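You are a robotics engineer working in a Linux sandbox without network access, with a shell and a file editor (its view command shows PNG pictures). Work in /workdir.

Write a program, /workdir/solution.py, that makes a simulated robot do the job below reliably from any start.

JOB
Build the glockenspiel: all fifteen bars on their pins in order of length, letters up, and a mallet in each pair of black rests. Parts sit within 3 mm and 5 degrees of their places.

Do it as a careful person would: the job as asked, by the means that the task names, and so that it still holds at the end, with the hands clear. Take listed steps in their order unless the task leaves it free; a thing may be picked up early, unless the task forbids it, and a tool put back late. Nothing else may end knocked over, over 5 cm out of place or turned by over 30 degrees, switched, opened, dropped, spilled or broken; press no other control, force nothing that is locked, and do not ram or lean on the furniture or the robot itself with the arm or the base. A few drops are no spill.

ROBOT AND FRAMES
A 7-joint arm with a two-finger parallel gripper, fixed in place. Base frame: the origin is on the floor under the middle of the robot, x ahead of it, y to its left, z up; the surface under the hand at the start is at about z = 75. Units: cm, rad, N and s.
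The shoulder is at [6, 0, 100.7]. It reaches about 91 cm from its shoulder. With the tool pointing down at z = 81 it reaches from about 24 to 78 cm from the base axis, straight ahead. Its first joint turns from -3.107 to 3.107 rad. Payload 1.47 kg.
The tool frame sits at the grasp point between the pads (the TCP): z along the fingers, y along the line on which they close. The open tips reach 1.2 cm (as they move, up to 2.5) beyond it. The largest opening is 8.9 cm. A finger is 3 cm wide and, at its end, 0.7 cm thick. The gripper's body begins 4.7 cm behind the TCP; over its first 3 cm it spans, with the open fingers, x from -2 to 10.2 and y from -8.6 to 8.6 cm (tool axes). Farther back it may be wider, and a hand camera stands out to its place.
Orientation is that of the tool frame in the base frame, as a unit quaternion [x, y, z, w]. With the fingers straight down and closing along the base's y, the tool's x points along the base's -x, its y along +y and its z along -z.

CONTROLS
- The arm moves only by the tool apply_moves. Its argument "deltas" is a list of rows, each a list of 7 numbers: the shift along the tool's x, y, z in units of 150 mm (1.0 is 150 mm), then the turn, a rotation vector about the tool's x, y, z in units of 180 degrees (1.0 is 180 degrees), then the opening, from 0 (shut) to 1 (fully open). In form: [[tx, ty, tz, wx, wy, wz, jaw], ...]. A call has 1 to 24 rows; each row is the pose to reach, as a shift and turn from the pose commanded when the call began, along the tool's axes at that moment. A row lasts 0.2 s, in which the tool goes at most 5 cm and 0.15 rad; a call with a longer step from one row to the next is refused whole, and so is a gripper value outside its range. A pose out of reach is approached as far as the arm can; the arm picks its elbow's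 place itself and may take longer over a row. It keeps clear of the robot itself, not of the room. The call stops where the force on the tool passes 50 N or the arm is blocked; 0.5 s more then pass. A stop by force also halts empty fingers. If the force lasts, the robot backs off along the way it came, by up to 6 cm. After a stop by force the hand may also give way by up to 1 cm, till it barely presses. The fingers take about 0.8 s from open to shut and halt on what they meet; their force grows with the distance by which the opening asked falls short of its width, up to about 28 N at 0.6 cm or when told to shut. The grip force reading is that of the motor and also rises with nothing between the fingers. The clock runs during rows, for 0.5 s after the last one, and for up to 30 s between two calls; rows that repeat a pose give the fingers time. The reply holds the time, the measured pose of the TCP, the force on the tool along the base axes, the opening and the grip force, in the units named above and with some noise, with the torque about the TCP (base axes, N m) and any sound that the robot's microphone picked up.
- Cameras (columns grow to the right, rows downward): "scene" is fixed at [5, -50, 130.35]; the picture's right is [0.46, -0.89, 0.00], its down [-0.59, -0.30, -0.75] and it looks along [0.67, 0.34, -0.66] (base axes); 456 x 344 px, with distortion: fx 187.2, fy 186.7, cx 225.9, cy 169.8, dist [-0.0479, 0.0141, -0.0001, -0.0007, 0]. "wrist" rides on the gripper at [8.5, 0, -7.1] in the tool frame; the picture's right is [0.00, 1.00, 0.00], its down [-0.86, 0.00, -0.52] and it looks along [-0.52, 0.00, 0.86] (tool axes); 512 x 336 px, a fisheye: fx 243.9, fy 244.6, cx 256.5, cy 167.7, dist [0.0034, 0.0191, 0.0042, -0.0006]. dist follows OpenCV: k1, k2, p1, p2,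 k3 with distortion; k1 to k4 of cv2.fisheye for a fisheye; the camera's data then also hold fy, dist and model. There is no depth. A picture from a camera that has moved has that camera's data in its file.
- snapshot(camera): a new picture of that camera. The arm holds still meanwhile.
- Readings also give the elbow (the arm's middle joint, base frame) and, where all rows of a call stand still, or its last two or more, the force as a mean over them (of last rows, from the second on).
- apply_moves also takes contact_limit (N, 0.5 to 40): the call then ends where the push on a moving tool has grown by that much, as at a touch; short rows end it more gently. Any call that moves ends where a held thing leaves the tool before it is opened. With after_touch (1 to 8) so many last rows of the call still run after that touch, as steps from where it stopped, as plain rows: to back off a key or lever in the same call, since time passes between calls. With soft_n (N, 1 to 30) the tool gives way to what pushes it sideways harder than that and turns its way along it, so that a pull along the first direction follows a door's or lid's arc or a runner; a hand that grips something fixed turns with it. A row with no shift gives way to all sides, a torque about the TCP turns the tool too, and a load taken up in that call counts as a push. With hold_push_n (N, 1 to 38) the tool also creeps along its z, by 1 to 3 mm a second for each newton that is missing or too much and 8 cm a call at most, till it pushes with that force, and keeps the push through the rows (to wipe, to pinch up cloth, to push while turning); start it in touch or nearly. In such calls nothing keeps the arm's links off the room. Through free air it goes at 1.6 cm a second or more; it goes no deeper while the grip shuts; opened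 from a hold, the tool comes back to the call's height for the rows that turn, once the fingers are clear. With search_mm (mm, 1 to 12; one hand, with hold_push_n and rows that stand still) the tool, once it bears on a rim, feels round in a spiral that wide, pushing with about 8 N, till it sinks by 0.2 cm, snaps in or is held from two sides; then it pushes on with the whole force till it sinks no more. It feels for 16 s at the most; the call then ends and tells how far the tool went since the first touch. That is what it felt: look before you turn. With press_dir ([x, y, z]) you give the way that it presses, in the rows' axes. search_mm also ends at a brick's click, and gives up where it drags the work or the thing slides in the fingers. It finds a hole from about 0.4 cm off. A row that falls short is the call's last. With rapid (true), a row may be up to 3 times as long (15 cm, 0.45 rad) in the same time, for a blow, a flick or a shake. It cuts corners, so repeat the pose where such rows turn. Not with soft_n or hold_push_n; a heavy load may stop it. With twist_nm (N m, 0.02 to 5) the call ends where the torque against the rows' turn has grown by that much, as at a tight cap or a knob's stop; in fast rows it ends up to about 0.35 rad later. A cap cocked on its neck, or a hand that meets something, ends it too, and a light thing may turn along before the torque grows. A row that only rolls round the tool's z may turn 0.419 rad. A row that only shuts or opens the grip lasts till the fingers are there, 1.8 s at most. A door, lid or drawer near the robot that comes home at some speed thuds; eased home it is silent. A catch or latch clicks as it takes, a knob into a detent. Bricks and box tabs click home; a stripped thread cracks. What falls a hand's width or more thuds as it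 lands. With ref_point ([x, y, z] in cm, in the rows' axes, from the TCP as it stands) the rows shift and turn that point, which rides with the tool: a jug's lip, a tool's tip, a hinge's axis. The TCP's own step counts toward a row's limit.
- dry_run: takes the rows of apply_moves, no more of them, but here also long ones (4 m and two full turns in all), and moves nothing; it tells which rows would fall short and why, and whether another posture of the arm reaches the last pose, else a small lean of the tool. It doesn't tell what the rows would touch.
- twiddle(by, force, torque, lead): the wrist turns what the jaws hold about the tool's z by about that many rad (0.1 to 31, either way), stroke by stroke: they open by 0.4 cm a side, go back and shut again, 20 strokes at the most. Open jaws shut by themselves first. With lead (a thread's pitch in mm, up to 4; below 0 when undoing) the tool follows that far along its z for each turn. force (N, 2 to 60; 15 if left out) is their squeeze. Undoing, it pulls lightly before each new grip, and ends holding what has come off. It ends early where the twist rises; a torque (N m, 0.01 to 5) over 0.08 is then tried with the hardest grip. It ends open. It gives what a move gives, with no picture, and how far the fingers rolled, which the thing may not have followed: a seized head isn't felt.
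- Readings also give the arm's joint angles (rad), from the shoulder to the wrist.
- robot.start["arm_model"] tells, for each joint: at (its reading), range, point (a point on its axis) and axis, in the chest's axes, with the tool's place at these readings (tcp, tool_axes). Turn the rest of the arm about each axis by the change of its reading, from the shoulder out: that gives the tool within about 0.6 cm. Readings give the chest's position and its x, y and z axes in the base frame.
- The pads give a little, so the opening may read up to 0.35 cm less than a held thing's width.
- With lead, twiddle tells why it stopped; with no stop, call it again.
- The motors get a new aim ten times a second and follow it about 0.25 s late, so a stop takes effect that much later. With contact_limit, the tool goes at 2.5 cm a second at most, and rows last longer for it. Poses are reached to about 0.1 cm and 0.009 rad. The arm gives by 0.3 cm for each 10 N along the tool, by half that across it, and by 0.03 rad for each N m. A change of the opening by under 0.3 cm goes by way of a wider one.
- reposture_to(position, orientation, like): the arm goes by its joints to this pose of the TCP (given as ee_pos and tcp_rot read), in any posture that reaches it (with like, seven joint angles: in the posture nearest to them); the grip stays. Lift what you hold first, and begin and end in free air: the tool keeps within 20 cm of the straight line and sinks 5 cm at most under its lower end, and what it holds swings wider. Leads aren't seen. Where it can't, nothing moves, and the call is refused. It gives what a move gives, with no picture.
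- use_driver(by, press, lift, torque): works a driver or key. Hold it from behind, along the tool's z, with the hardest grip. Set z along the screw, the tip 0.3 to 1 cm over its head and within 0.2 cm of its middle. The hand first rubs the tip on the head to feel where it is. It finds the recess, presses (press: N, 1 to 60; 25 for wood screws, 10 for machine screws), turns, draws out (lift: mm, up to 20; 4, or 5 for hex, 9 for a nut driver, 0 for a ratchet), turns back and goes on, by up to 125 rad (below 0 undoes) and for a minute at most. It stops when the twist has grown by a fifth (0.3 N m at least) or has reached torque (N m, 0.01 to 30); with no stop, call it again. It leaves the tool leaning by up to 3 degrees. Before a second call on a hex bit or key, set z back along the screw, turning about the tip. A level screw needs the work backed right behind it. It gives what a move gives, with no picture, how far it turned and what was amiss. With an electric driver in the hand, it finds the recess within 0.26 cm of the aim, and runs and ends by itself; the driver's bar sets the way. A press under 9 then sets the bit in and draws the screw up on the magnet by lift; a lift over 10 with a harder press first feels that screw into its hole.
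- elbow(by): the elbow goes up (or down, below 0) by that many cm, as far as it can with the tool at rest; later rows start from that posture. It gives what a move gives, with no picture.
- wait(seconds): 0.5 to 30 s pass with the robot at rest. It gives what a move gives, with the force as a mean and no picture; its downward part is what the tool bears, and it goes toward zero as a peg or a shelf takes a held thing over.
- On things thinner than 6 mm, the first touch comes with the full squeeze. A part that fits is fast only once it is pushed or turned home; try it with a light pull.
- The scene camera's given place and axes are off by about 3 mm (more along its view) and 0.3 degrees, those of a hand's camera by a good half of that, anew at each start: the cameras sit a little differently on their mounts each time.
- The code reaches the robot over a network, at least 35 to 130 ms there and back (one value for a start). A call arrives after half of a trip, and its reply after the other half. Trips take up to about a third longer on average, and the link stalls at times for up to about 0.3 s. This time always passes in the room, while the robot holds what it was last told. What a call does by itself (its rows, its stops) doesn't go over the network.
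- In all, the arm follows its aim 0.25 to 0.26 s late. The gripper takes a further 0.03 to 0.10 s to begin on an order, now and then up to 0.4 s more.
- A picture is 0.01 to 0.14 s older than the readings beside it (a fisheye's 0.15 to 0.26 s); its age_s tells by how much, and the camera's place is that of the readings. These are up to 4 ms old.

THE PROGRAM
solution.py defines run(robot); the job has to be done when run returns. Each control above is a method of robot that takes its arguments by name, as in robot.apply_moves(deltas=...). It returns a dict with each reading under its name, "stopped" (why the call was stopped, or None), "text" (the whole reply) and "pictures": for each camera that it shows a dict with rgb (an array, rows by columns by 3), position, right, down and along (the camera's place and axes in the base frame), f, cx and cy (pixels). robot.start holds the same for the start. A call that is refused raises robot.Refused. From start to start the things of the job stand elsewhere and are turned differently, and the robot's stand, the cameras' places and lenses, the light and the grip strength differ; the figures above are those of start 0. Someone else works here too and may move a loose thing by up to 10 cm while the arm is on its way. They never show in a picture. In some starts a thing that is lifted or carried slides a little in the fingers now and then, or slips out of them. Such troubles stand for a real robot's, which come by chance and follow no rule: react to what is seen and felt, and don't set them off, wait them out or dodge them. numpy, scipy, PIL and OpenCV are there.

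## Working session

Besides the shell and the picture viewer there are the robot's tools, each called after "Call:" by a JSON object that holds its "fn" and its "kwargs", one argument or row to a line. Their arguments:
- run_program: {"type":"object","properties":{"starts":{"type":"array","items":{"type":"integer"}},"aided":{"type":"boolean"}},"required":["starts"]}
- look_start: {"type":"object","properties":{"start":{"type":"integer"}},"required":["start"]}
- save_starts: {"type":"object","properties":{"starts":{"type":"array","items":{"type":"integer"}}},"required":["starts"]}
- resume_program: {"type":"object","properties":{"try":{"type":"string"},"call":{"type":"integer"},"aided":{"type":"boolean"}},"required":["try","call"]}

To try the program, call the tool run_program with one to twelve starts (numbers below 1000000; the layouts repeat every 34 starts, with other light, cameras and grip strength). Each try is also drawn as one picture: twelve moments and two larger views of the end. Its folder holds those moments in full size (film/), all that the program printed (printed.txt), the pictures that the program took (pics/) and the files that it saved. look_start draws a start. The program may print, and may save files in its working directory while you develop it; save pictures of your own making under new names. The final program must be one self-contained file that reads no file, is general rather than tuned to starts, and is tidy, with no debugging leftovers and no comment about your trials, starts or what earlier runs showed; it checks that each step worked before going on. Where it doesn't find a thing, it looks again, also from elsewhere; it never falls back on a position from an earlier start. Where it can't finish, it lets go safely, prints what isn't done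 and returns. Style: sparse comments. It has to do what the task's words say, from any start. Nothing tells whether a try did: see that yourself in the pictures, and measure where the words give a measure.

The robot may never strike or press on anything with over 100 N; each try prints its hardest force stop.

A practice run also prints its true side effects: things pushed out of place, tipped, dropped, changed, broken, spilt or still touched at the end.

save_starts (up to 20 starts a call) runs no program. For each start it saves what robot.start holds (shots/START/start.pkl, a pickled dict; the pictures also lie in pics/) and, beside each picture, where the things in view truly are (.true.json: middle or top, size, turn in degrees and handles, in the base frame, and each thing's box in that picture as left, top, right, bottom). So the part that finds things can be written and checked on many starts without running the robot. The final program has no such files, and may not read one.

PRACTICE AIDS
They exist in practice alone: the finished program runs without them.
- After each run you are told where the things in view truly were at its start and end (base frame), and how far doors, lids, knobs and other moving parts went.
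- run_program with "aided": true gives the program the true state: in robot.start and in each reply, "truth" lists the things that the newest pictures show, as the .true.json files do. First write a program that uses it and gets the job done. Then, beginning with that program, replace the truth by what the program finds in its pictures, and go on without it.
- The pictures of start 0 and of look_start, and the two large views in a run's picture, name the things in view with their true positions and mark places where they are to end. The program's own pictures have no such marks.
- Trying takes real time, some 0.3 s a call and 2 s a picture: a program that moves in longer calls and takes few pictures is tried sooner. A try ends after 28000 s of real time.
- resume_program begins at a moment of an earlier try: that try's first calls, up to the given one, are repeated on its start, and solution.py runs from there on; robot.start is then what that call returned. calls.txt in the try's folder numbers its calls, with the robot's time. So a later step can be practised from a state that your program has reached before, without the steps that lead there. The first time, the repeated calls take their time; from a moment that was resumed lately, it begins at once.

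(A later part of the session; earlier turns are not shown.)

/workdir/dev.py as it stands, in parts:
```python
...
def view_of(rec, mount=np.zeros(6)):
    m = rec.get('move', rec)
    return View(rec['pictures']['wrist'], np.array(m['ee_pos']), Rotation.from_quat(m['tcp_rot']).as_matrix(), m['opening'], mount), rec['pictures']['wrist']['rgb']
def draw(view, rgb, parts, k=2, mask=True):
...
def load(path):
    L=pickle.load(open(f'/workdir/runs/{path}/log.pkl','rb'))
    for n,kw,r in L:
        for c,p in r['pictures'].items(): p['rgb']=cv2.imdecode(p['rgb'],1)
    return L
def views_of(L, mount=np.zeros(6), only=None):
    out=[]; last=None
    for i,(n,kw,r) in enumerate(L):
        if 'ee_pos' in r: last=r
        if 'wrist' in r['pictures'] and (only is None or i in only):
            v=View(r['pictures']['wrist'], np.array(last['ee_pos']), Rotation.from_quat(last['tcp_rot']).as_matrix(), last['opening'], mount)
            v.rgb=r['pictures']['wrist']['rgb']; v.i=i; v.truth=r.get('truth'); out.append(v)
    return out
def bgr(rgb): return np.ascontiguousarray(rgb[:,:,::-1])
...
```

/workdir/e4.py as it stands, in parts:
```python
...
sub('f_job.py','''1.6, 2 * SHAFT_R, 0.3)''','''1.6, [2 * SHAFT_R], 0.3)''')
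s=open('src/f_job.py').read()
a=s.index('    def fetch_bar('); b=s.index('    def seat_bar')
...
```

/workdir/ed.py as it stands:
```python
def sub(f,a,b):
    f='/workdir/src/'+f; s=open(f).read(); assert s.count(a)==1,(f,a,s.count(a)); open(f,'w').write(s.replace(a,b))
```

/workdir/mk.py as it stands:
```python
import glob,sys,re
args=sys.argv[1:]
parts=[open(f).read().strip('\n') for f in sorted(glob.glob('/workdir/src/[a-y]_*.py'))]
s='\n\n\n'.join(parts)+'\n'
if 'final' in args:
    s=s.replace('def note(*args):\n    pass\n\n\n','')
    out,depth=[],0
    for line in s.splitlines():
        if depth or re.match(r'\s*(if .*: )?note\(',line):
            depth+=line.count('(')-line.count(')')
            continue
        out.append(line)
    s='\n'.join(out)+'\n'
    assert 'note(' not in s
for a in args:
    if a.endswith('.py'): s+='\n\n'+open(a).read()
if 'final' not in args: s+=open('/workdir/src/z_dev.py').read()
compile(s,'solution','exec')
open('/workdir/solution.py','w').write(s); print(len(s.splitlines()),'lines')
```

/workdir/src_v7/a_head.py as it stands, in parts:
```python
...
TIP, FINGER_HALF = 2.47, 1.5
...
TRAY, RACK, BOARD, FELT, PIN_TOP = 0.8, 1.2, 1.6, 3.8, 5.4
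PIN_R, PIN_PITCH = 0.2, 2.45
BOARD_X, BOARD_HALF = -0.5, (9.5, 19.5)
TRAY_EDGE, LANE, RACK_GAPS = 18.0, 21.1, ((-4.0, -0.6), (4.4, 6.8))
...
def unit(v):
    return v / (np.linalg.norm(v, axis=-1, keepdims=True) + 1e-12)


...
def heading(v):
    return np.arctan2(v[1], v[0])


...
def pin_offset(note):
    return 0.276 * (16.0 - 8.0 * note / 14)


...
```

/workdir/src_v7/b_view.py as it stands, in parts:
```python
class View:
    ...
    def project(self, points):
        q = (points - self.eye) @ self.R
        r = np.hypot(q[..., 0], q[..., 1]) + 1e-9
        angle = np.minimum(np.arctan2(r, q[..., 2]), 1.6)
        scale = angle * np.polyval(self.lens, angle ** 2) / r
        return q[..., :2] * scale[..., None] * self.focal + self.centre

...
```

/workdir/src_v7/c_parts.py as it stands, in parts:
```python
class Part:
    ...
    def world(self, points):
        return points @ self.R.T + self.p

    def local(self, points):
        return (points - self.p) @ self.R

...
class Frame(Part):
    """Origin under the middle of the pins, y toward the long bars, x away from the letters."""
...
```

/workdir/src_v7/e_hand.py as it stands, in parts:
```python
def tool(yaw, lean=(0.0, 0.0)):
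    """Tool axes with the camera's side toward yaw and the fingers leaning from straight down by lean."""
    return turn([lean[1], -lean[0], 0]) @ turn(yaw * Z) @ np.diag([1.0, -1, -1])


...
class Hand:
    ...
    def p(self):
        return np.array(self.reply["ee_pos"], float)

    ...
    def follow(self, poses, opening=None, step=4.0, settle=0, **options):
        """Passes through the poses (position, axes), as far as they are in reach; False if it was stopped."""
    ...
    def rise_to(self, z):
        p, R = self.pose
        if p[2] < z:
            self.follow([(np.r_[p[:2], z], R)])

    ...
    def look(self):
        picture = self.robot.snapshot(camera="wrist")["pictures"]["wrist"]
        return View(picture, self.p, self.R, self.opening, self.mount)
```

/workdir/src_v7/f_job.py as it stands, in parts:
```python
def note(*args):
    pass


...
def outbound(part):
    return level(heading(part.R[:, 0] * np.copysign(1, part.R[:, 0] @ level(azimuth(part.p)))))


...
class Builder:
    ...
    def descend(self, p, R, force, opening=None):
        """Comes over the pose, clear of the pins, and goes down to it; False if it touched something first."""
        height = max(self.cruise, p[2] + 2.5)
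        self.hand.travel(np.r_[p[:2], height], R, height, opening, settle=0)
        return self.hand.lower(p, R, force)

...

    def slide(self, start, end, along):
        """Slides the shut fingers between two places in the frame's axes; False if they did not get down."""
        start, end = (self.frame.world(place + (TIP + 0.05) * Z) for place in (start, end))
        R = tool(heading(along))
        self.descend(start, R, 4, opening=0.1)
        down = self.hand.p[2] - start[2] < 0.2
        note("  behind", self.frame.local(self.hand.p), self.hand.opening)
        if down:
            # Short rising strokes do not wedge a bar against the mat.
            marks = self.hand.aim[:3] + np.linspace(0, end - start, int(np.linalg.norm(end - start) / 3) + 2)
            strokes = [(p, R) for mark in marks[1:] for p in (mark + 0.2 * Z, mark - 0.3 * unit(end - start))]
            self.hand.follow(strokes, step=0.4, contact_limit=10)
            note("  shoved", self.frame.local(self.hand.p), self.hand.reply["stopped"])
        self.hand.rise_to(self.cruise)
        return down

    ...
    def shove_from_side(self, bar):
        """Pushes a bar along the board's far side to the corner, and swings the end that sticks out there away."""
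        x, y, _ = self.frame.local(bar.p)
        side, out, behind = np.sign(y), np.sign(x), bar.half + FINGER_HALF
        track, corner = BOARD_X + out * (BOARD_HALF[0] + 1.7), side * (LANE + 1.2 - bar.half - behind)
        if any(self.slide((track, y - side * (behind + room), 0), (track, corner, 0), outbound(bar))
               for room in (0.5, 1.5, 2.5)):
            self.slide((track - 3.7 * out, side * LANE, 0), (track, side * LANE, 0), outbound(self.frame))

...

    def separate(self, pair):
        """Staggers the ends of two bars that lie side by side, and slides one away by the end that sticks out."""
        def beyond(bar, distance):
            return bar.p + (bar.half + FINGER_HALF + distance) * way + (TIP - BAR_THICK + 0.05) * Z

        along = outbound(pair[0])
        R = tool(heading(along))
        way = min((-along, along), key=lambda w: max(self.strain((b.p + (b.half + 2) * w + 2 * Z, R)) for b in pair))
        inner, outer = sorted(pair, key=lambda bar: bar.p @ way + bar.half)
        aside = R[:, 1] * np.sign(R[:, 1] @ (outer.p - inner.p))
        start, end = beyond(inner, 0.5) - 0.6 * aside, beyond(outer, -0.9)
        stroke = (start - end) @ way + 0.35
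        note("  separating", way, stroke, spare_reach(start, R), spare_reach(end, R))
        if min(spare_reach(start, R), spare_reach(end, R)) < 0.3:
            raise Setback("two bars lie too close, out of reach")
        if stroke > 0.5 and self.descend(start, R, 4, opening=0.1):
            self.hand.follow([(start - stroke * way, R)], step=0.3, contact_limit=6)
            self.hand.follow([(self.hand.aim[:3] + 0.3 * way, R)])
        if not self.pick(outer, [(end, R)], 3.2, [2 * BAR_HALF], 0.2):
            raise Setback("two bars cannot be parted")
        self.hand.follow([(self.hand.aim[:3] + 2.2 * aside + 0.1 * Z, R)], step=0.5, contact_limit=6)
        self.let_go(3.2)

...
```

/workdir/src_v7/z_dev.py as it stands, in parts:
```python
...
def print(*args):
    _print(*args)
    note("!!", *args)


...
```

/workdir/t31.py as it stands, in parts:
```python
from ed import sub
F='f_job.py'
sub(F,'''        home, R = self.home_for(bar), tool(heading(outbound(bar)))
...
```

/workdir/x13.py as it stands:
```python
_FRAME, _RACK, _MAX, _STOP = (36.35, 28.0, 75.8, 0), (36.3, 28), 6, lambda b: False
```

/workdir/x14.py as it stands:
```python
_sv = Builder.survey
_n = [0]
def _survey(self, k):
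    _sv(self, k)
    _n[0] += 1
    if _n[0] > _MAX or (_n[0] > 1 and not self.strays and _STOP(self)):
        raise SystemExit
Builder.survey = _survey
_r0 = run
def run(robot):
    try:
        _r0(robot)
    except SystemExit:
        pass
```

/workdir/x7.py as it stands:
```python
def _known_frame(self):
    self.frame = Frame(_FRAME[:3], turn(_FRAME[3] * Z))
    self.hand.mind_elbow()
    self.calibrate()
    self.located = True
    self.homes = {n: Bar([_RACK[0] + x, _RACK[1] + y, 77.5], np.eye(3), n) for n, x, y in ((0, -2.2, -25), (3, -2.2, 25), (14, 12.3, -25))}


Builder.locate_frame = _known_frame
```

View /workdir/v/o.png

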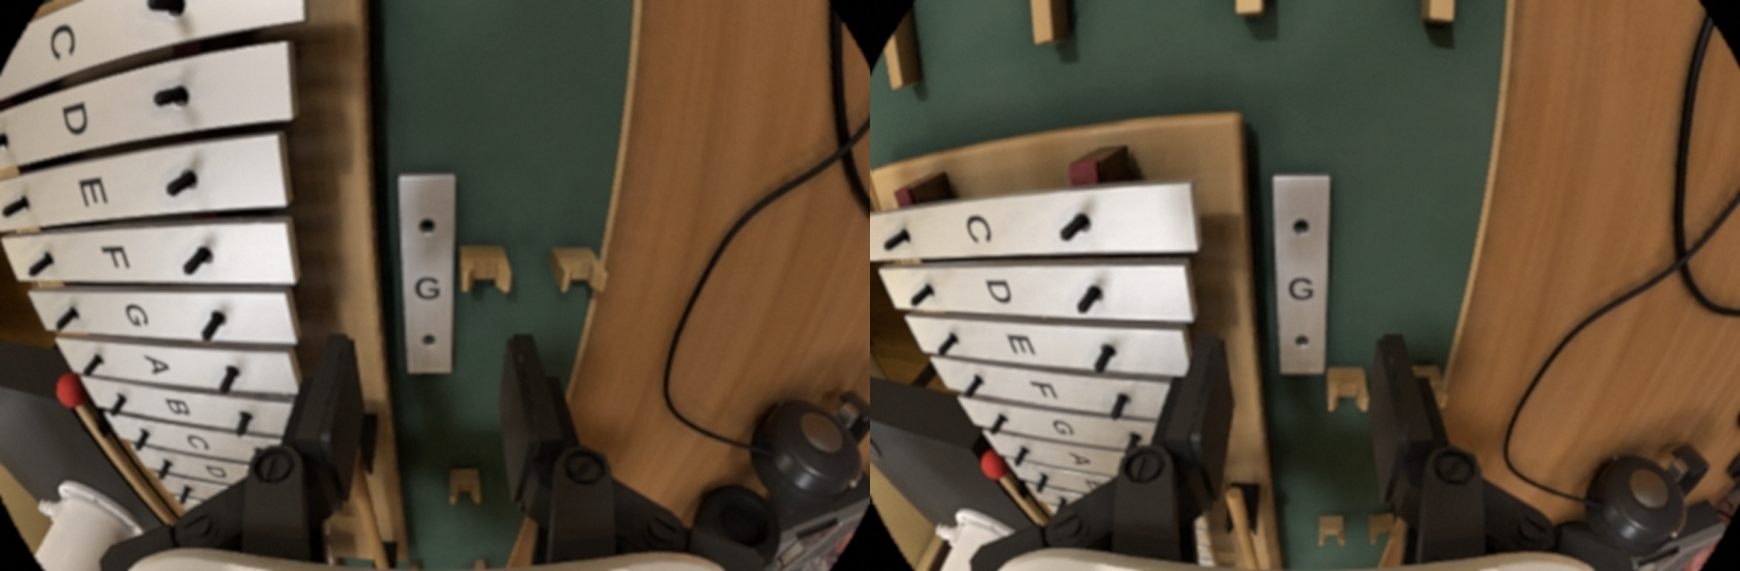

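```bash
cd /workdir && sed -n 1,103p src/b_view.py | grep -nE "def |class " ; cat dev.py | head -40; python - <<'E'
from dev import *
L=load('051_start26')
ims=[]
for i,(x0,y0) in ((39,(255,125)),(68,(250,195))):
    while L[i][0]!='snapshot': i-=1
    print(i)
    im=bgr(L[i][2]['pictures']['wrist']['rgb']); im=np.uint8(np.clip(im*(85/im.mean()),0,255))
    c=cv2.resize(im[y0:y0+60,x0:x0+60],None,fx=10,fy=10,interpolation=cv2.INTER_CUBIC)
    for k in range(0,60,10):
        cv2.putText(c,str(x0+k),(k*10,12),0,.4,(255,255,255),1); cv2.putText(c,str(y0+k),(0,k*10+5),0,.4,(255,255,0),1)
    ims.append(c)
cv2.imwrite('v/o.png',np.hstack(ims))
E
```

```text
2:class View:
5:    def __init__(self, picture, tcp, axes, opening, mount):
17:    def remount(self, mount):
21:    def project(self, points):
28:    def sample(self, image, pixels):
33:    def at(self, image, points):
36:    def hull(self, points):
39:    def block(self, points):
44:    def mask_hand(self, opening):
57:    def classify(self, rgb):
79:    def edges(self, part, span):
import json, pickle, glob, os, sys, numpy as np, cv2
def build(parts=None):
    return ''.join(open(f).read() for f in sorted(glob.glob('/workdir/src/[a-y]_*.py')))
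exec(compile(build(), 'built', 'exec'))
np.set_printoptions(precision=3, suppress=True, linewidth=200)
def view_of(rec, mount=np.zeros(6)):
    m = rec.get('move', rec)
    return View(rec['pictures']['wrist'], np.array(m['ee_pos']), Rotation.from_quat(m['tcp_rot']).as_matrix(), m['opening'], mount), rec['pictures']['wrist']['rgb']
def draw(view, rgb, parts, k=2, mask=True):
    im = cv2.resize(np.ascontiguousarray(rgb[:, :, ::-1]), None, fx=k, fy=k, interpolation=cv2.INTER_CUBIC)
    if mask:
        m = cv2.resize(view.clear, None, fx=k, fy=k) < 0.5
        im[m] = im[m] * 0.7 + np.array([60, 0, 0])
    for p in parts:
        px, n, w, off, g, sh = view.edges(p, 2)
        for q, o, ww, s in zip(px - off[:, None] * n, off, w, sh):
            if s: cv2.circle(im, tuple(int(round((z + .5) * k - .5)) for z in q), 1, (0, 255, 0) if ww > .15 and abs(o) < 1.3 else (0, 0, 255), -1)
    return im
def sheet(ims, cols, name='v/o.png'):
    ims = list(ims); ims += [ims[0] * 0] * (-len(ims) % cols)
    cv2.imwrite('/workdir/' + name, np.vstack([np.hstack(ims[i:i + cols]) for i in range(0, len(ims), cols)]))
def ypr(R): return np.degrees(Rotation.from_matrix(R).as_euler('ZYX'))
def load(path):
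    L=pickle.load(open(f'/workdir/runs/{path}/log.pkl','rb'))
    for n,kw,r in L:
        for c,p in r['pictures'].items(): p['rgb']=cv2.imdecode(p['rgb'],1)
    return L
def views_of(L, mount=np.zeros(6), only=None):
    out=[]; last=None
    for i,(n,kw,r) in enumerate(L):
        if 'ee_pos' in r: last=r
        if 'wrist' in r['pictures'] and (only is None or i in only):
            v=View(r['pictures']['wrist'], np.array(last['ee_pos']), Rotation.from_quat(last['tcp_rot']).as_matrix(), last['opening'], mount)
            v.rgb=r['pictures']['wrist']['rgb']; v.i=i; v.truth=r.get('truth'); out.append(v)
    return out
def bgr(rgb): return np.ascontiguousarray(rgb[:,:,::-1])
def classes(v):
    im=v.metal[...,None]*[255,255,255]+v.wood[...,None]*[60,150,200]+v.mat[...,None]*[0,120,0]+v.felt[...,None]*[160,0,160]+v.black[...,None]*[160,0,0]+v.red[...,None]*[0,0,255]
    return (np.clip(im,0,255)*(0.3+0.7*v.clear[...,None])).astype(np.uint8)
S12=[0, 1, 2, 4, 5, 6, 9, 10, 14, 16, 17, 19]
39
68
```

View /workdir/v/o.png

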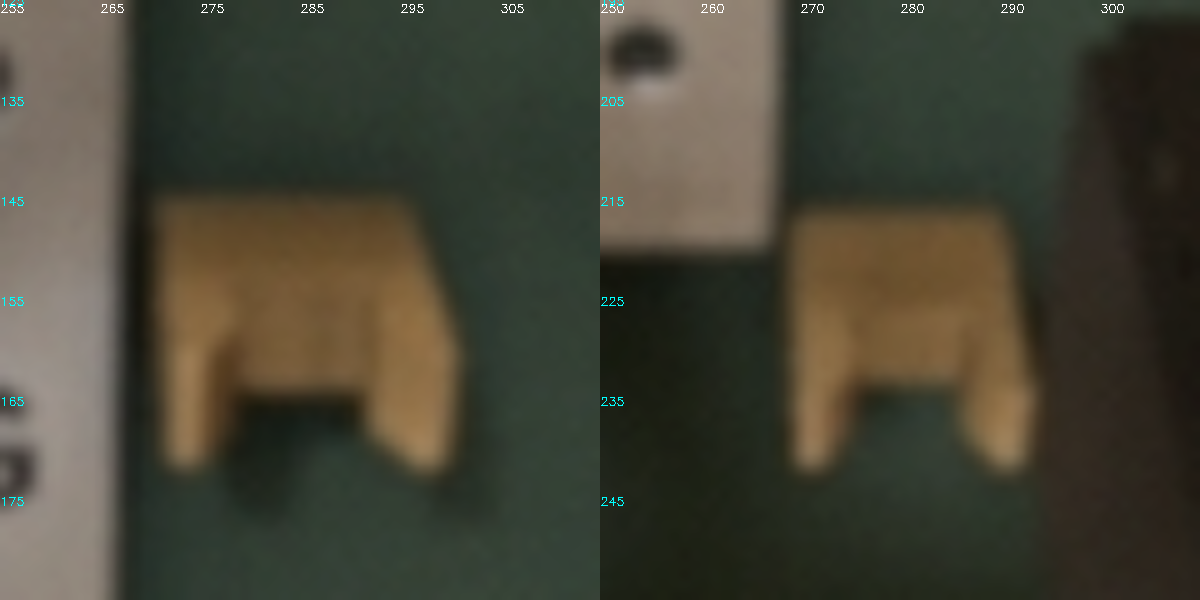

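```bash
cd /workdir && python - <<'E'
from dev import *
from scipy.optimize import least_squares
L=load('051_start26')
V=views_of(L,np.array([0.21,-0.11,0.02,0,0,0]),only={39,68})
F=Frame(np.array([36.45,28.06,75.76]),np.eye(3))
for name,a,b in (('foot',(269.5,144.5),(268,215.5)),('prong rear',(270,171.5),(268,241.5)),('prong r',(298,171.5),(291.5,241.5))):
    def f(p):
        return np.r_[V[0].project(p[None])[0].ravel()[:2]-a, V[1].project(p[None])[0].ravel()[:2]-b]
    r=least_squares(f,np.array([48.,35,77])); print(name,F.local(r.x),r.fun)
E
sed -n 21,27p src/b_view.py
```

```text
foot [12.061  7.903  0.238] [-0.1   -0.002  0.121  0.004]
prong rear [12.016  7.125  2.348] [-0.084 -0.003  0.106  0.005]
prong r [13.751  7.158  2.399] [ 0.501  0.053 -0.628 -0.088]
    def project(self, points):
        q = (points - self.eye) @ self.R
        r = np.hypot(q[..., 0], q[..., 1]) + 1e-9
        angle = np.minimum(np.arctan2(r, q[..., 2]), 1.6)
        scale = angle * np.polyval(self.lens, angle ** 2) / r
        return q[..., :2] * scale[..., None] * self.focal + self.centre
```

```bash
cd /workdir && python - <<'E'
from ed import *
sub('f_job.py','BOARD_HALF[0] + 1.7)','BOARD_HALF[0] + 1.3)')
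sub('f_job.py','(track - 3.7 * out, side * LANE, 0)','(track - 3.3 * out, side * LANE, 0)')
E
sed -i 's/, 6, lambda/, 4, lambda/' x13.py && python mk.py x7.py x13.py x14.py
```

```text
1494 lines
```

Call:
{"fn": "resume_program", "kwargs": {
  "try": "042_start26",
  "call": 942
}}

```text
start 26: the program ran to its end; ended at 1644 s after 155 calls; force stops 0; side effects: none; picture: runs/053_start26/film.png
truly, at the start (base frame, cm): glockenspiel frame middle [35.8, 28.0, 78.5], turned -90.0 degrees; chime bar middle [34.1, 3.0, 77.2], turned -93.0 degrees; chime bar middle [34.1, 63.2, 77.2], turned -88.0 degrees; chime bar middle [34.1, -12.3, 77.2], turned -90.0 degrees; chime bar middle [34.1, 53.0, 77.2], turned -92.0 degrees; chime bar middle [34.1, -2.1, 77.2], turned -87.0 degrees; chime bar middle [34.1, 68.3, 77.2], turned -89.0 degrees; chime bar middle [34.1, -7.2, 77.2], turned -91.0 degrees; chime bar middle [34.1, 58.1, 77.2], turned -93.0 degrees; chime bar middle [48.6, -7.2, 77.2], turned -88.0 degrees; chime bar middle [48.6, 68.3, 77.2], turned -90.0 degrees; chime bar middle [48.6, -2.1, 77.2], turned -92.0 degrees; chime bar middle [48.6, 53.0, 77.2], turned -87.0 degrees; chime bar middle [48.6, -12.3, 77.2], turned -89.0 degrees; chime bar middle [48.6, 63.2, 77.2], turned -91.0 degrees; chime bar middle [48.6, 3.0, 77.2], turned -93.0 degrees
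truly, at the end (base frame, cm): glockenspiel frame middle [35.8, 28.0, 78.5], turned -90.0 degrees; chime bar middle [36.3, 45.1, 79.8], turned -90.0 degrees; chime bar middle [36.3, 42.7, 79.8], turned -90.0 degrees; chime bar middle [36.3, 40.2, 79.8], turned -90.0 degrees; chime bar middle [36.3, 37.8, 79.8], turned -91.0 degrees; chime bar middle [36.3, 35.3, 79.8], turned -90.0 degrees; chime bar middle [36.2, 32.9, 79.8], turned -89.0 degrees; chime bar middle [36.2, 30.5, 79.8], turned -91.0 degrees; chime bar middle [36.2, 28.0, 79.8], turned -91.0 degrees; chime bar middle [36.3, 25.5, 79.8], turned -91.0 degrees; chime bar middle [36.3, 23.1, 79.8], turned -90.0 degrees; chime bar middle [36.4, 20.6, 79.8], turned -90.0 degrees; chime bar middle [44.6, 31.6, 78.4], turned -57.0 degrees; chime bar middle [36.3, 15.7, 79.8], turned -90.0 degrees; chime bar middle [36.3, 13.3, 79.8], turned -91.0 degrees; chime bar middle [36.2, 10.9, 79.8], turned -90.0 degrees
Setback: stopped in row 10: the held thing left the tool; the commanded pose is now the measured one
```

```bash
cd /workdir && grep -vE "seat |prongs|rested|unwound" runs/053_start26/notes.txt | cut -c1-170 | head -50
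```

```text
  12 frame [36.38 28.03 75.75] [ 0.21 -0.11  0.03  0.   -0.    0.  ] [0.97 0.77]
  36 survey [36.43 28.06 75.75] [0.94 0.79] [0, 1, 2, 3, 4, 5, 6, 7, 8, 9, 10, 12, 13, 14] {-1: 1, 1: -1} [10.86] []
  39   inspect [47.27 34.3  76.38] [-0.05  0.04  0.03] 10.91 [1. 1. 1. 1.]
  39   read 11 [0.98 0.8 ] 0.44
  39 bar 11.00 0 [47.27 34.33 76.42] 1.57 [1.   1.   1.   0.96] 1449.80
  41   behind [10.31 -0.27  3.24] 0.23
  44   behind [10.34 -1.34  3.25] 0.23
  47   behind [10.35 -2.34  3.26] 0.23
  65 survey [36.45 28.08 75.75] [0.94 0.78] [0, 1, 2, 3, 4, 5, 6, 7, 8, 9, 10, 12, 13, 14] {-1: 1, 1: -1} [10.86] []
  67   inspect [47.29 34.31 76.35] [-0.05  0.04 -0.01] 10.92 [1.   1.   1.   0.83]
  67   read 11 [0.99 0.79] 0.44
  67 bar 11.00 0 [47.29 34.34 76.39] 1.57 [1.   1.   1.   0.83] 1493.80
  69   behind [10.28 -0.35  3.26] 0.30
  72   behind [10.34 -1.28  3.21] 0.30
  75   behind [10.34 -2.31  3.24] 0.30
  93 strays [(array([10.84,  6.36,  0.73]), 9.4, array([-0.08, -0.  ,  1.  ])), (array([10.87,  6.29,  0.56]), 9.333082195072219, array([-0.  , -0.04,  1.  ]))]
  93 survey [36.45 28.08 75.75] [0.84 0.66] [0, 1, 2, 3, 4, 5, 6, 7, 8, 9, 10, 12, 13, 14] {-1: 1, 1: -1} [] []
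  96   touched [0.05 0.07 0.79] [-0.1, 0.0, 0.5]
  98   touched [-0.    0.06  0.87] [0.1, 0.5, -0.1]
 100   behind [10.3  -0.33  3.23] 0.19
 103   behind [10.29 -1.34  3.23] 0.19
 106   behind [10.33 -2.32  2.52] 0.13
 108   shoved [10.33 11.2   2.53] None
 111   behind [ 7.03 21.09  2.49] 0.13
 112   shoved [10.07 21.11  2.54] None
 130 survey [36.43 28.1  75.75] [0.93 0.72] [0, 1, 2, 3, 4, 5, 6, 7, 8, 9, 10, 12, 13, 14] {-1: 1, 1: -1} [10.92] []
 132   inspect [48.39 45.41 76.36] [-0.02  0.03 -0.01] 11.01 [1. 1. 1. 1.]
 132   read 11 [0.98 0.81] 0.46
 132 bar 11.00 0 [48.39 45.41 76.37] 1.26 [1. 1. 1. 1.] 1614.50
 134   touched [0.07 0.   0.25] [0.1, -0.3, -0.8]
 136   gripped 2.04 [ 0.05 -0.01  0.35]
 137 !! Setback: stopped in row 10: the held thing left the tool; the commanded pose is now the measured one
 155 strays [(array([8.22, 4.52, 3.02]), 8.4, array([0.41, 0.  , 0.91]))]
 155 survey [36.42 28.09 75.75] [0.93 0.74] [0, 1, 2, 3, 4, 5, 6, 7, 8, 9, 10, 12, 13, 14] {-1: 1, 1: -1} [] []
```

```bash
cd /workdir && python - <<'E'
import re
s=open('src/f_job.py').read()
a=s.index('    def slide(self'); b=s.index('    def separate(self')
new='''    def slide(self, along, *places):
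        """Slides the shut fingers through places in the frame's axes; False if they did not get down."""
        points, R = self.frame.world(np.array(places) + (TIP + 0.05) * Z), tool(heading(along))
        self.descend(points[0], R, 4, opening=0.1)
        down = self.hand.p[2] - points[0][2] < 0.2
        note("  behind", self.frame.local(self.hand.p), self.hand.opening)
        if down:
            strokes = []
            for start, end in itertools.pairwise(points + self.hand.aim[:3] - points[0]):
                # Short rising strokes do not wedge a bar against the mat.
                for mark in np.linspace(start, end, int(np.linalg.norm(end - start) / 3) + 2)[1:]:
                    strokes += [(mark + 0.2 * Z, R), (mark - 0.3 * unit(end - start), R)]
            self.hand.follow(strokes, step=0.4, contact_limit=10)
            note("  shoved", self.frame.local(self.hand.p), self.hand.reply["stopped"])
        self.hand.rise_to(self.cruise)
        return down

    def shove_from_end(self, bar):
        """Squares a bar that lies between the board and a rack, and pushes it along till it clears the corner."""
        x, y, _ = self.frame.local(bar.p)
        side, behind, along = np.sign(y), bar.half + FINGER_HALF, outbound(self.frame)
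        beside = min((np.clip(x, *gap) for gap in RACK_GAPS), key=lambda place: abs(place - x))
        self.slide(along, (beside, side * (LANE + 3), 0), (beside, side * (LANE + 1.3), 0))
        end = (min(12.4, 17 - bar.half) - behind, side * LANE, 0)
        for room in (0.5, 1.5, 2.5):
            if self.slide(along, (x - behind - room, side * LANE, 0), end):
                break

    def shove_from_side(self, bar):
        """Pushes a bar along the board's far side to the corner, and swings the end that sticks out there away."""
        def track(y, gap=None):  # wide of the middle rest, and inside the posts of the mallets' stand
            return BOARD_X + out * (BOARD_HALF[0] + (gap or np.interp(abs(y), (2, 5), (1.7, 1.3)))), y, 0

        x, y, _ = self.frame.local(bar.p)
        side, out, behind = np.sign(y), np.sign(x), bar.half + FINGER_HALF
        for room in (0.5, 1.5, 2.5):
            stops = np.linspace(y - side * (behind + room), side * (LANE + 1.2 - bar.half - behind), 6)
            if self.slide(outbound(bar), *map(track, stops)):
                self.slide(outbound(self.frame), track(side * LANE, -2), track(side * LANE, 1.7))
                break

    def dislodge(self, bar):
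        """Pushes a bar that lies between the rails up its own slope or, if it is level, to where the rails part."""
        def behind(distance):
            x, y, _ = self.frame.local(bar.p) - (bar.half + FINGER_HALF + distance) * axis
            play = max(pin_offset(7 - y / PIN_PITCH) - 2.6, 0)
            return np.clip(x, -play, play), y, BOARD

        axis = bar.R[:, 0] @ self.frame.R
        axis *= np.sign(axis[2] if abs(axis[2]) > 0.08 else axis[1])
        for room in (0.8, 1.8, 2.8):
            if self.slide(outbound(bar), behind(room), behind(-4)):
                break

'''
open('src/f_job.py','w').write(s[:a]+new+s[b:])
E
grep -n "def world" -A3 src/c_parts.py; python mk.py x7.py x13.py x14.py
```

```text
8:    def world(self, points):
9-        return points @ self.R.T + self.p
10-
11-    def local(self, points):
1499 lines
```

Call:
{"fn": "resume_program", "kwargs": {
  "try": "042_start26",
  "call": 942
}}

```text
start 26: the program ran to its end; ended at 1534 s after 91 calls; force stops 0; side effects: none; picture: runs/054_start26/film.png
truly, at the start (base frame, cm): glockenspiel frame middle [35.8, 28.0, 78.5], turned -90.0 degrees; chime bar middle [34.1, 3.0, 77.2], turned -93.0 degrees; chime bar middle [34.1, 63.2, 77.2], turned -88.0 degrees; chime bar middle [34.1, -12.3, 77.2], turned -90.0 degrees; chime bar middle [34.1, 53.0, 77.2], turned -92.0 degrees; chime bar middle [34.1, -2.1, 77.2], turned -87.0 degrees; chime bar middle [34.1, 68.3, 77.2], turned -89.0 degrees; chime bar middle [34.1, -7.2, 77.2], turned -91.0 degrees; chime bar middle [34.1, 58.1, 77.2], turned -93.0 degrees; chime bar middle [48.6, -7.2, 77.2], turned -88.0 degrees; chime bar middle [48.6, 68.3, 77.2], turned -90.0 degrees; chime bar middle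 [48.6, -2.1, 77.2], turned -92.0 degrees; chime bar middle [48.6, 53.0, 77.2], turned -87.0 degrees; chime bar middle [48.6, -12.3, 77.2], turned -89.0 degrees; chime bar middle [48.6, 63.2, 77.2], turned -91.0 degrees; chime bar middle [48.6, 3.0, 77.2], turned -93.0 degrees
truly, at the end (base frame, cm): glockenspiel frame middle [35.8, 28.0, 78.5], turned -90.0 degrees; chime bar middle [36.3, 45.1, 79.8], turned -90.0 degrees; chime bar middle [36.3, 42.6, 79.8], turned -90.0 degrees; chime bar middle [36.3, 40.2, 79.8], turned -90.0 degrees; chime bar middle [36.3, 37.8, 79.8], turned -91.0 degrees; chime bar middle [36.3, 35.3, 79.8], turned -90.0 degrees; chime bar middle [36.3, 32.9, 79.8], turned -89.0 degrees; chime bar middle [36.2, 30.4, 79.8], turned -91.0 degrees; chime bar middle [36.2, 28.0, 79.8], turned -91.0 degrees; chime bar middle [36.3, 25.5, 79.8], turned -91.0 degrees; chime bar middle [36.3, 23.1, 79.8], turned -90.0 degrees; chime bar middle [36.4, 20.6, 79.8], turned -90.0 degrees; chime bar middle [36.4, 18.3, 79.8], turned -90.0 degrees; chime bar middle [36.3, 15.7, 79.8], turned -90.0 degrees; chime bar middle [36.3, 13.3, 79.8], turned -91.0 degrees; chime bar middle [36.2, 10.9, 79.8], turned -90.0 degrees
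The glockenspiel is built.
```

```bash
cd /workdir && grep -vE "seat |prongs|rested|unwound" runs/054_start26/notes.txt | cut -c1-170 | head -50
```

```text
  12 frame [36.39 28.03 75.79] [ 0.19 -0.11 -0.    0.   -0.    0.  ] [0.97 0.77]
  36 survey [36.43 28.04 75.79] [0.94 0.8 ] [0, 1, 2, 3, 4, 5, 6, 7, 8, 9, 10, 12, 13, 14] {-1: 1, 1: -1} [10.9] []
  39   inspect [47.27 34.31 76.37] [-0.04  0.04 -0.01] 10.95 [1. 1. 1. 1.]
  39   read 11 [0.98 0.79] 0.44
  39 bar 11.00 0 [47.27 34.32 76.4 ] 1.58 [1. 1. 1. 1.] 1449.90
  41   behind [10.77 -0.32  2.57] 0.25
  43   shoved [10.37 11.45  2.67] None
  46   behind [ 7.   21.15  2.56] 0.28
  47   shoved [10.51 21.14  2.5 ] None
  62 survey [36.4  28.07 75.79] [0.93 0.8 ] [0, 1, 2, 3, 4, 5, 6, 7, 8, 9, 10, 12, 13, 14] {-1: 1, 1: -1} [10.93] []
  64   inspect [48.68 45.42 76.4 ] [-0.04 -0.01 -0.  ] 11.03 [1. 1. 1. 1.]
  64   read 11 [0.99 0.81] 0.47
  64 bar 11.00 0 [48.68 45.42 76.4 ] 1.23 [1. 1. 1. 1.] 1499.10
  66   touched [0.02 0.02 0.18] [-0.3, -1.2, 0.3]
  68   gripped 2.00 [0.01 0.05 0.29]
  70   in hand 0.87 [-0.05  0.    2.01] [-0.11 -0.    2.03] [0.73 1.   1.   0.88] 0.00 0.00
  70   frame [-0.04 -0.04  0.  ] [0.97 0.87]
  70   correction [ 0.03 -0.04  0.02] [ 0. -0. -0.] [ 0.02  0.01 -0.11]
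  71   lowered [0.02 0.02 0.54] None [-0.7, 1.8, -0.2]
  91 survey [36.4  28.06 75.79] [0.94 0.8 ] [0, 1, 2, 3, 4, 5, 6, 7, 8, 9, 10, 11, 12, 13, 14] {-1: 1, 1: -1} [] []
  91 !! The glockenspiel is built.
```

```bash
cd /workdir && cp -r src src_v8 && echo '_FRAME, _RACK, _MAX, _STOP = (34.0, 15.75, 75.83, 3.194), (36.3, 18), 5, lambda b: True' > x13.py && python mk.py x7.py x13.py x14.py; cat x10.py
```

```text
1499 lines
_align, _call = Builder.align, Hand.call
_state = {"rng": None, "armed": False}


def _dropping_align(self, held, target, freedom):
    if _state["rng"] is None:
        _state["rng"] = np.random.default_rng(int(abs(self.hand.mount[0]) * 1e6))
        _state["which"] = list(_state["rng"].choice(15, 3, replace=False)) + ["m0", "m1"]
    key = f"m{len(self.rested)}" if isinstance(held, Mallet) else held.note
    if key in _state["which"]:
        _state["which"].remove(key)
        _state["armed"] = key, self.frame
    return _align(self, held, target, freedom)


def _dropping_call(self, control, **arguments):
    if not _state["armed"] or control != "apply_moves":
        return _call(self, control, **arguments)
    (key, frame), _state["armed"] = _state["armed"], False
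    rows = arguments["deltas"]
    k = int(_state["rng"].integers(1, len(rows) - 2))
    rows = [r[:6] + [r[6] if i < k else 0.45] for i, r in enumerate(rows)][:k + 5]
    _call(self, control, deltas=rows)
    self.aim, self.astray = coordinates(self.p, self.R), True
    note("!! DROP", key, k, len(arguments["deltas"]), frame.local(self.p))
    self.grip(0)
    raise Setback("dropped")


Builder.align, Hand.call = _dropping_align, _dropping_call
```

Call:
{"fn": "resume_program", "kwargs": {
  "try": "042_start9",
  "call": 82
}}

```text
start 9: the program ran to its end; ended at 281 s after 91 calls; force stops 0; side effects: none; picture: runs/055_start9/film.png
truly, at the start (base frame, cm): glockenspiel frame middle [34.5, 15.8, 78.5], turned 93.0 degrees; chime bar middle [34.1, -7.0, 77.2], turned -93.0 degrees; chime bar middle [34.1, 53.2, 77.2], turned -88.0 degrees; chime bar middle [34.1, -22.3, 77.2], turned -90.0 degrees; chime bar middle [34.1, 43.0, 77.2], turned -92.0 degrees; chime bar middle [34.1, -12.1, 77.2], turned -87.0 degrees; chime bar middle [34.1, 58.3, 77.2], turned -89.0 degrees; chime bar middle [34.1, -17.2, 77.2], turned -91.0 degrees; chime bar middle [34.1, 48.1, 77.2], turned -93.0 degrees; chime bar middle [48.6, -17.2, 77.2], turned -88.0 degrees; chime bar middle [48.6, 58.3, 77.2], turned -90.0 degrees; chime bar middle [48.6, -12.1, 77.2], turned -92.0 degrees; chime bar middle [48.6, 43.0, 77.2], turned -87.0 degrees; chime bar middle [48.6, -22.3, 77.2], turned -89.0 degrees; chime bar middle [48.6, 53.2, 77.2], turned -91.0 degrees; chime bar middle [48.6, -7.0, 77.2], turned -93.0 degrees
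truly, at the end (base frame, cm): glockenspiel frame middle [34.5, 15.8, 78.5], turned 93.0 degrees; chime bar middle [34.9, -1.3, 79.8], turned 92.0 degrees; chime bar middle [34.1, 53.2, 77.2], turned -88.0 degrees; chime bar middle [34.1, -22.3, 77.2], turned -90.0 degrees; chime bar middle [32.7, 40.4, 76.7], turned 106.0 degrees; chime bar middle [34.1, -12.1, 77.2], turned -87.0 degrees; chime bar middle [34.1, 58.3, 77.2], turned -89.0 degrees; chime bar middle [34.1, -17.2, 77.2], turned -91.0 degrees; chime bar middle [34.1, 48.1, 77.2], turned -93.0 degrees; chime bar middle [48.6, -17.2, 77.2], turned -88.0 degrees; chime bar middle [48.6, 58.3, 77.2], turned -90.0 degrees; chime bar middle [48.6, -12.1, 77.2], turned -92.0 degrees; chime bar middle [48.6, 43.0, 77.2], turned -87.0 degrees; chime bar middle [48.6, -22.3, 77.2], turned -89.0 degrees; chime bar middle [48.6, 53.2, 77.2], turned -91.0 degrees; chime bar middle [33.1, 33.0, 79.8], turned 94.0 degrees
Setback: the grip missed
Setback: stopped in row 18: the held thing left the tool; the commanded pose is now the measured one
```

```bash
cd /workdir && grep -vE "seat |prongs|rested|unwound|inspect|read |in hand|frame|correction|lowered" runs/055_start9/notes.txt | cut -c1-170 | head -30
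```

```text
  26 strays [(array([-0.6 , -9.52,  3.08]), 12.8, array([0.16, 0.  , 0.99]))]
  26 survey [34.08 15.8  75.81] [0.95 0.98] [0, 14] {} [ 4.07 11.01 10.    7.06  6.08  7.99  1.04  2.06 12.97 11.98  5.05  8.92] [(array([53.07,  7.92, 77.44]), array([-1
  29   behind [-0.61 -0.98  4.16] 0.29
  30   shoved [-0.28 -5.4   4.11] None
  45 strays [(array([ -0.65, -17.18,   7.06]), 8.0, array([ 0.4 , -0.  ,  0.91])), (array([ -0.36, -13.75,   4.11]), 13.841316514968907, array([0.3 , 0.01, 0.95])), (arra
  45 survey [34.08 15.81 75.81] [0.95 0.98] [0, 14] {} [ 4.03 11.07 10.01  7.    6.05  7.99  0.98  2.2  13.04 12.02  4.97  8.99] [(array([53.06,  7.92, 77.45]), array([-1
  49   gripped 0.01 [-0.03  0.02 -0.02]
  49 !! Setback: the grip missed
  65 strays [(array([ -0.34, -13.77,   4.08]), 13.852253617271403, array([0.3 , 0.01, 0.95])), (array([ -0.46, -11.56,   3.27]), 9.0, array([-0.12, -0.  ,  0.99]))]
  65 survey [34.07 15.8  75.81] [0.93 0.99] [0, 14] {} [ 4.07 11.04  9.88  7.08  6.03  7.93  1.08  2.02 12.9  11.95  5.11  8.87] [(array([53.08,  7.94, 77.43]), array([-1
  71   gripped 2.00 [ 0.01  0.02 -0.02]
  72   lifted True [-0.5, 0.6, -0.2]
  73 !! Setback: stopped in row 18: the held thing left the tool; the commanded pose is now the measured one
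  91 survey [34.09 15.8  75.81] [0.99 0.99] [0, 14] {} [ 3.02  4.06 11.   10.02  7.14  6.02  7.99  1.03  1.88 13.12 12.04  5.06  9.04] [(array([53.08,  7.94, 77.47]), arr
```

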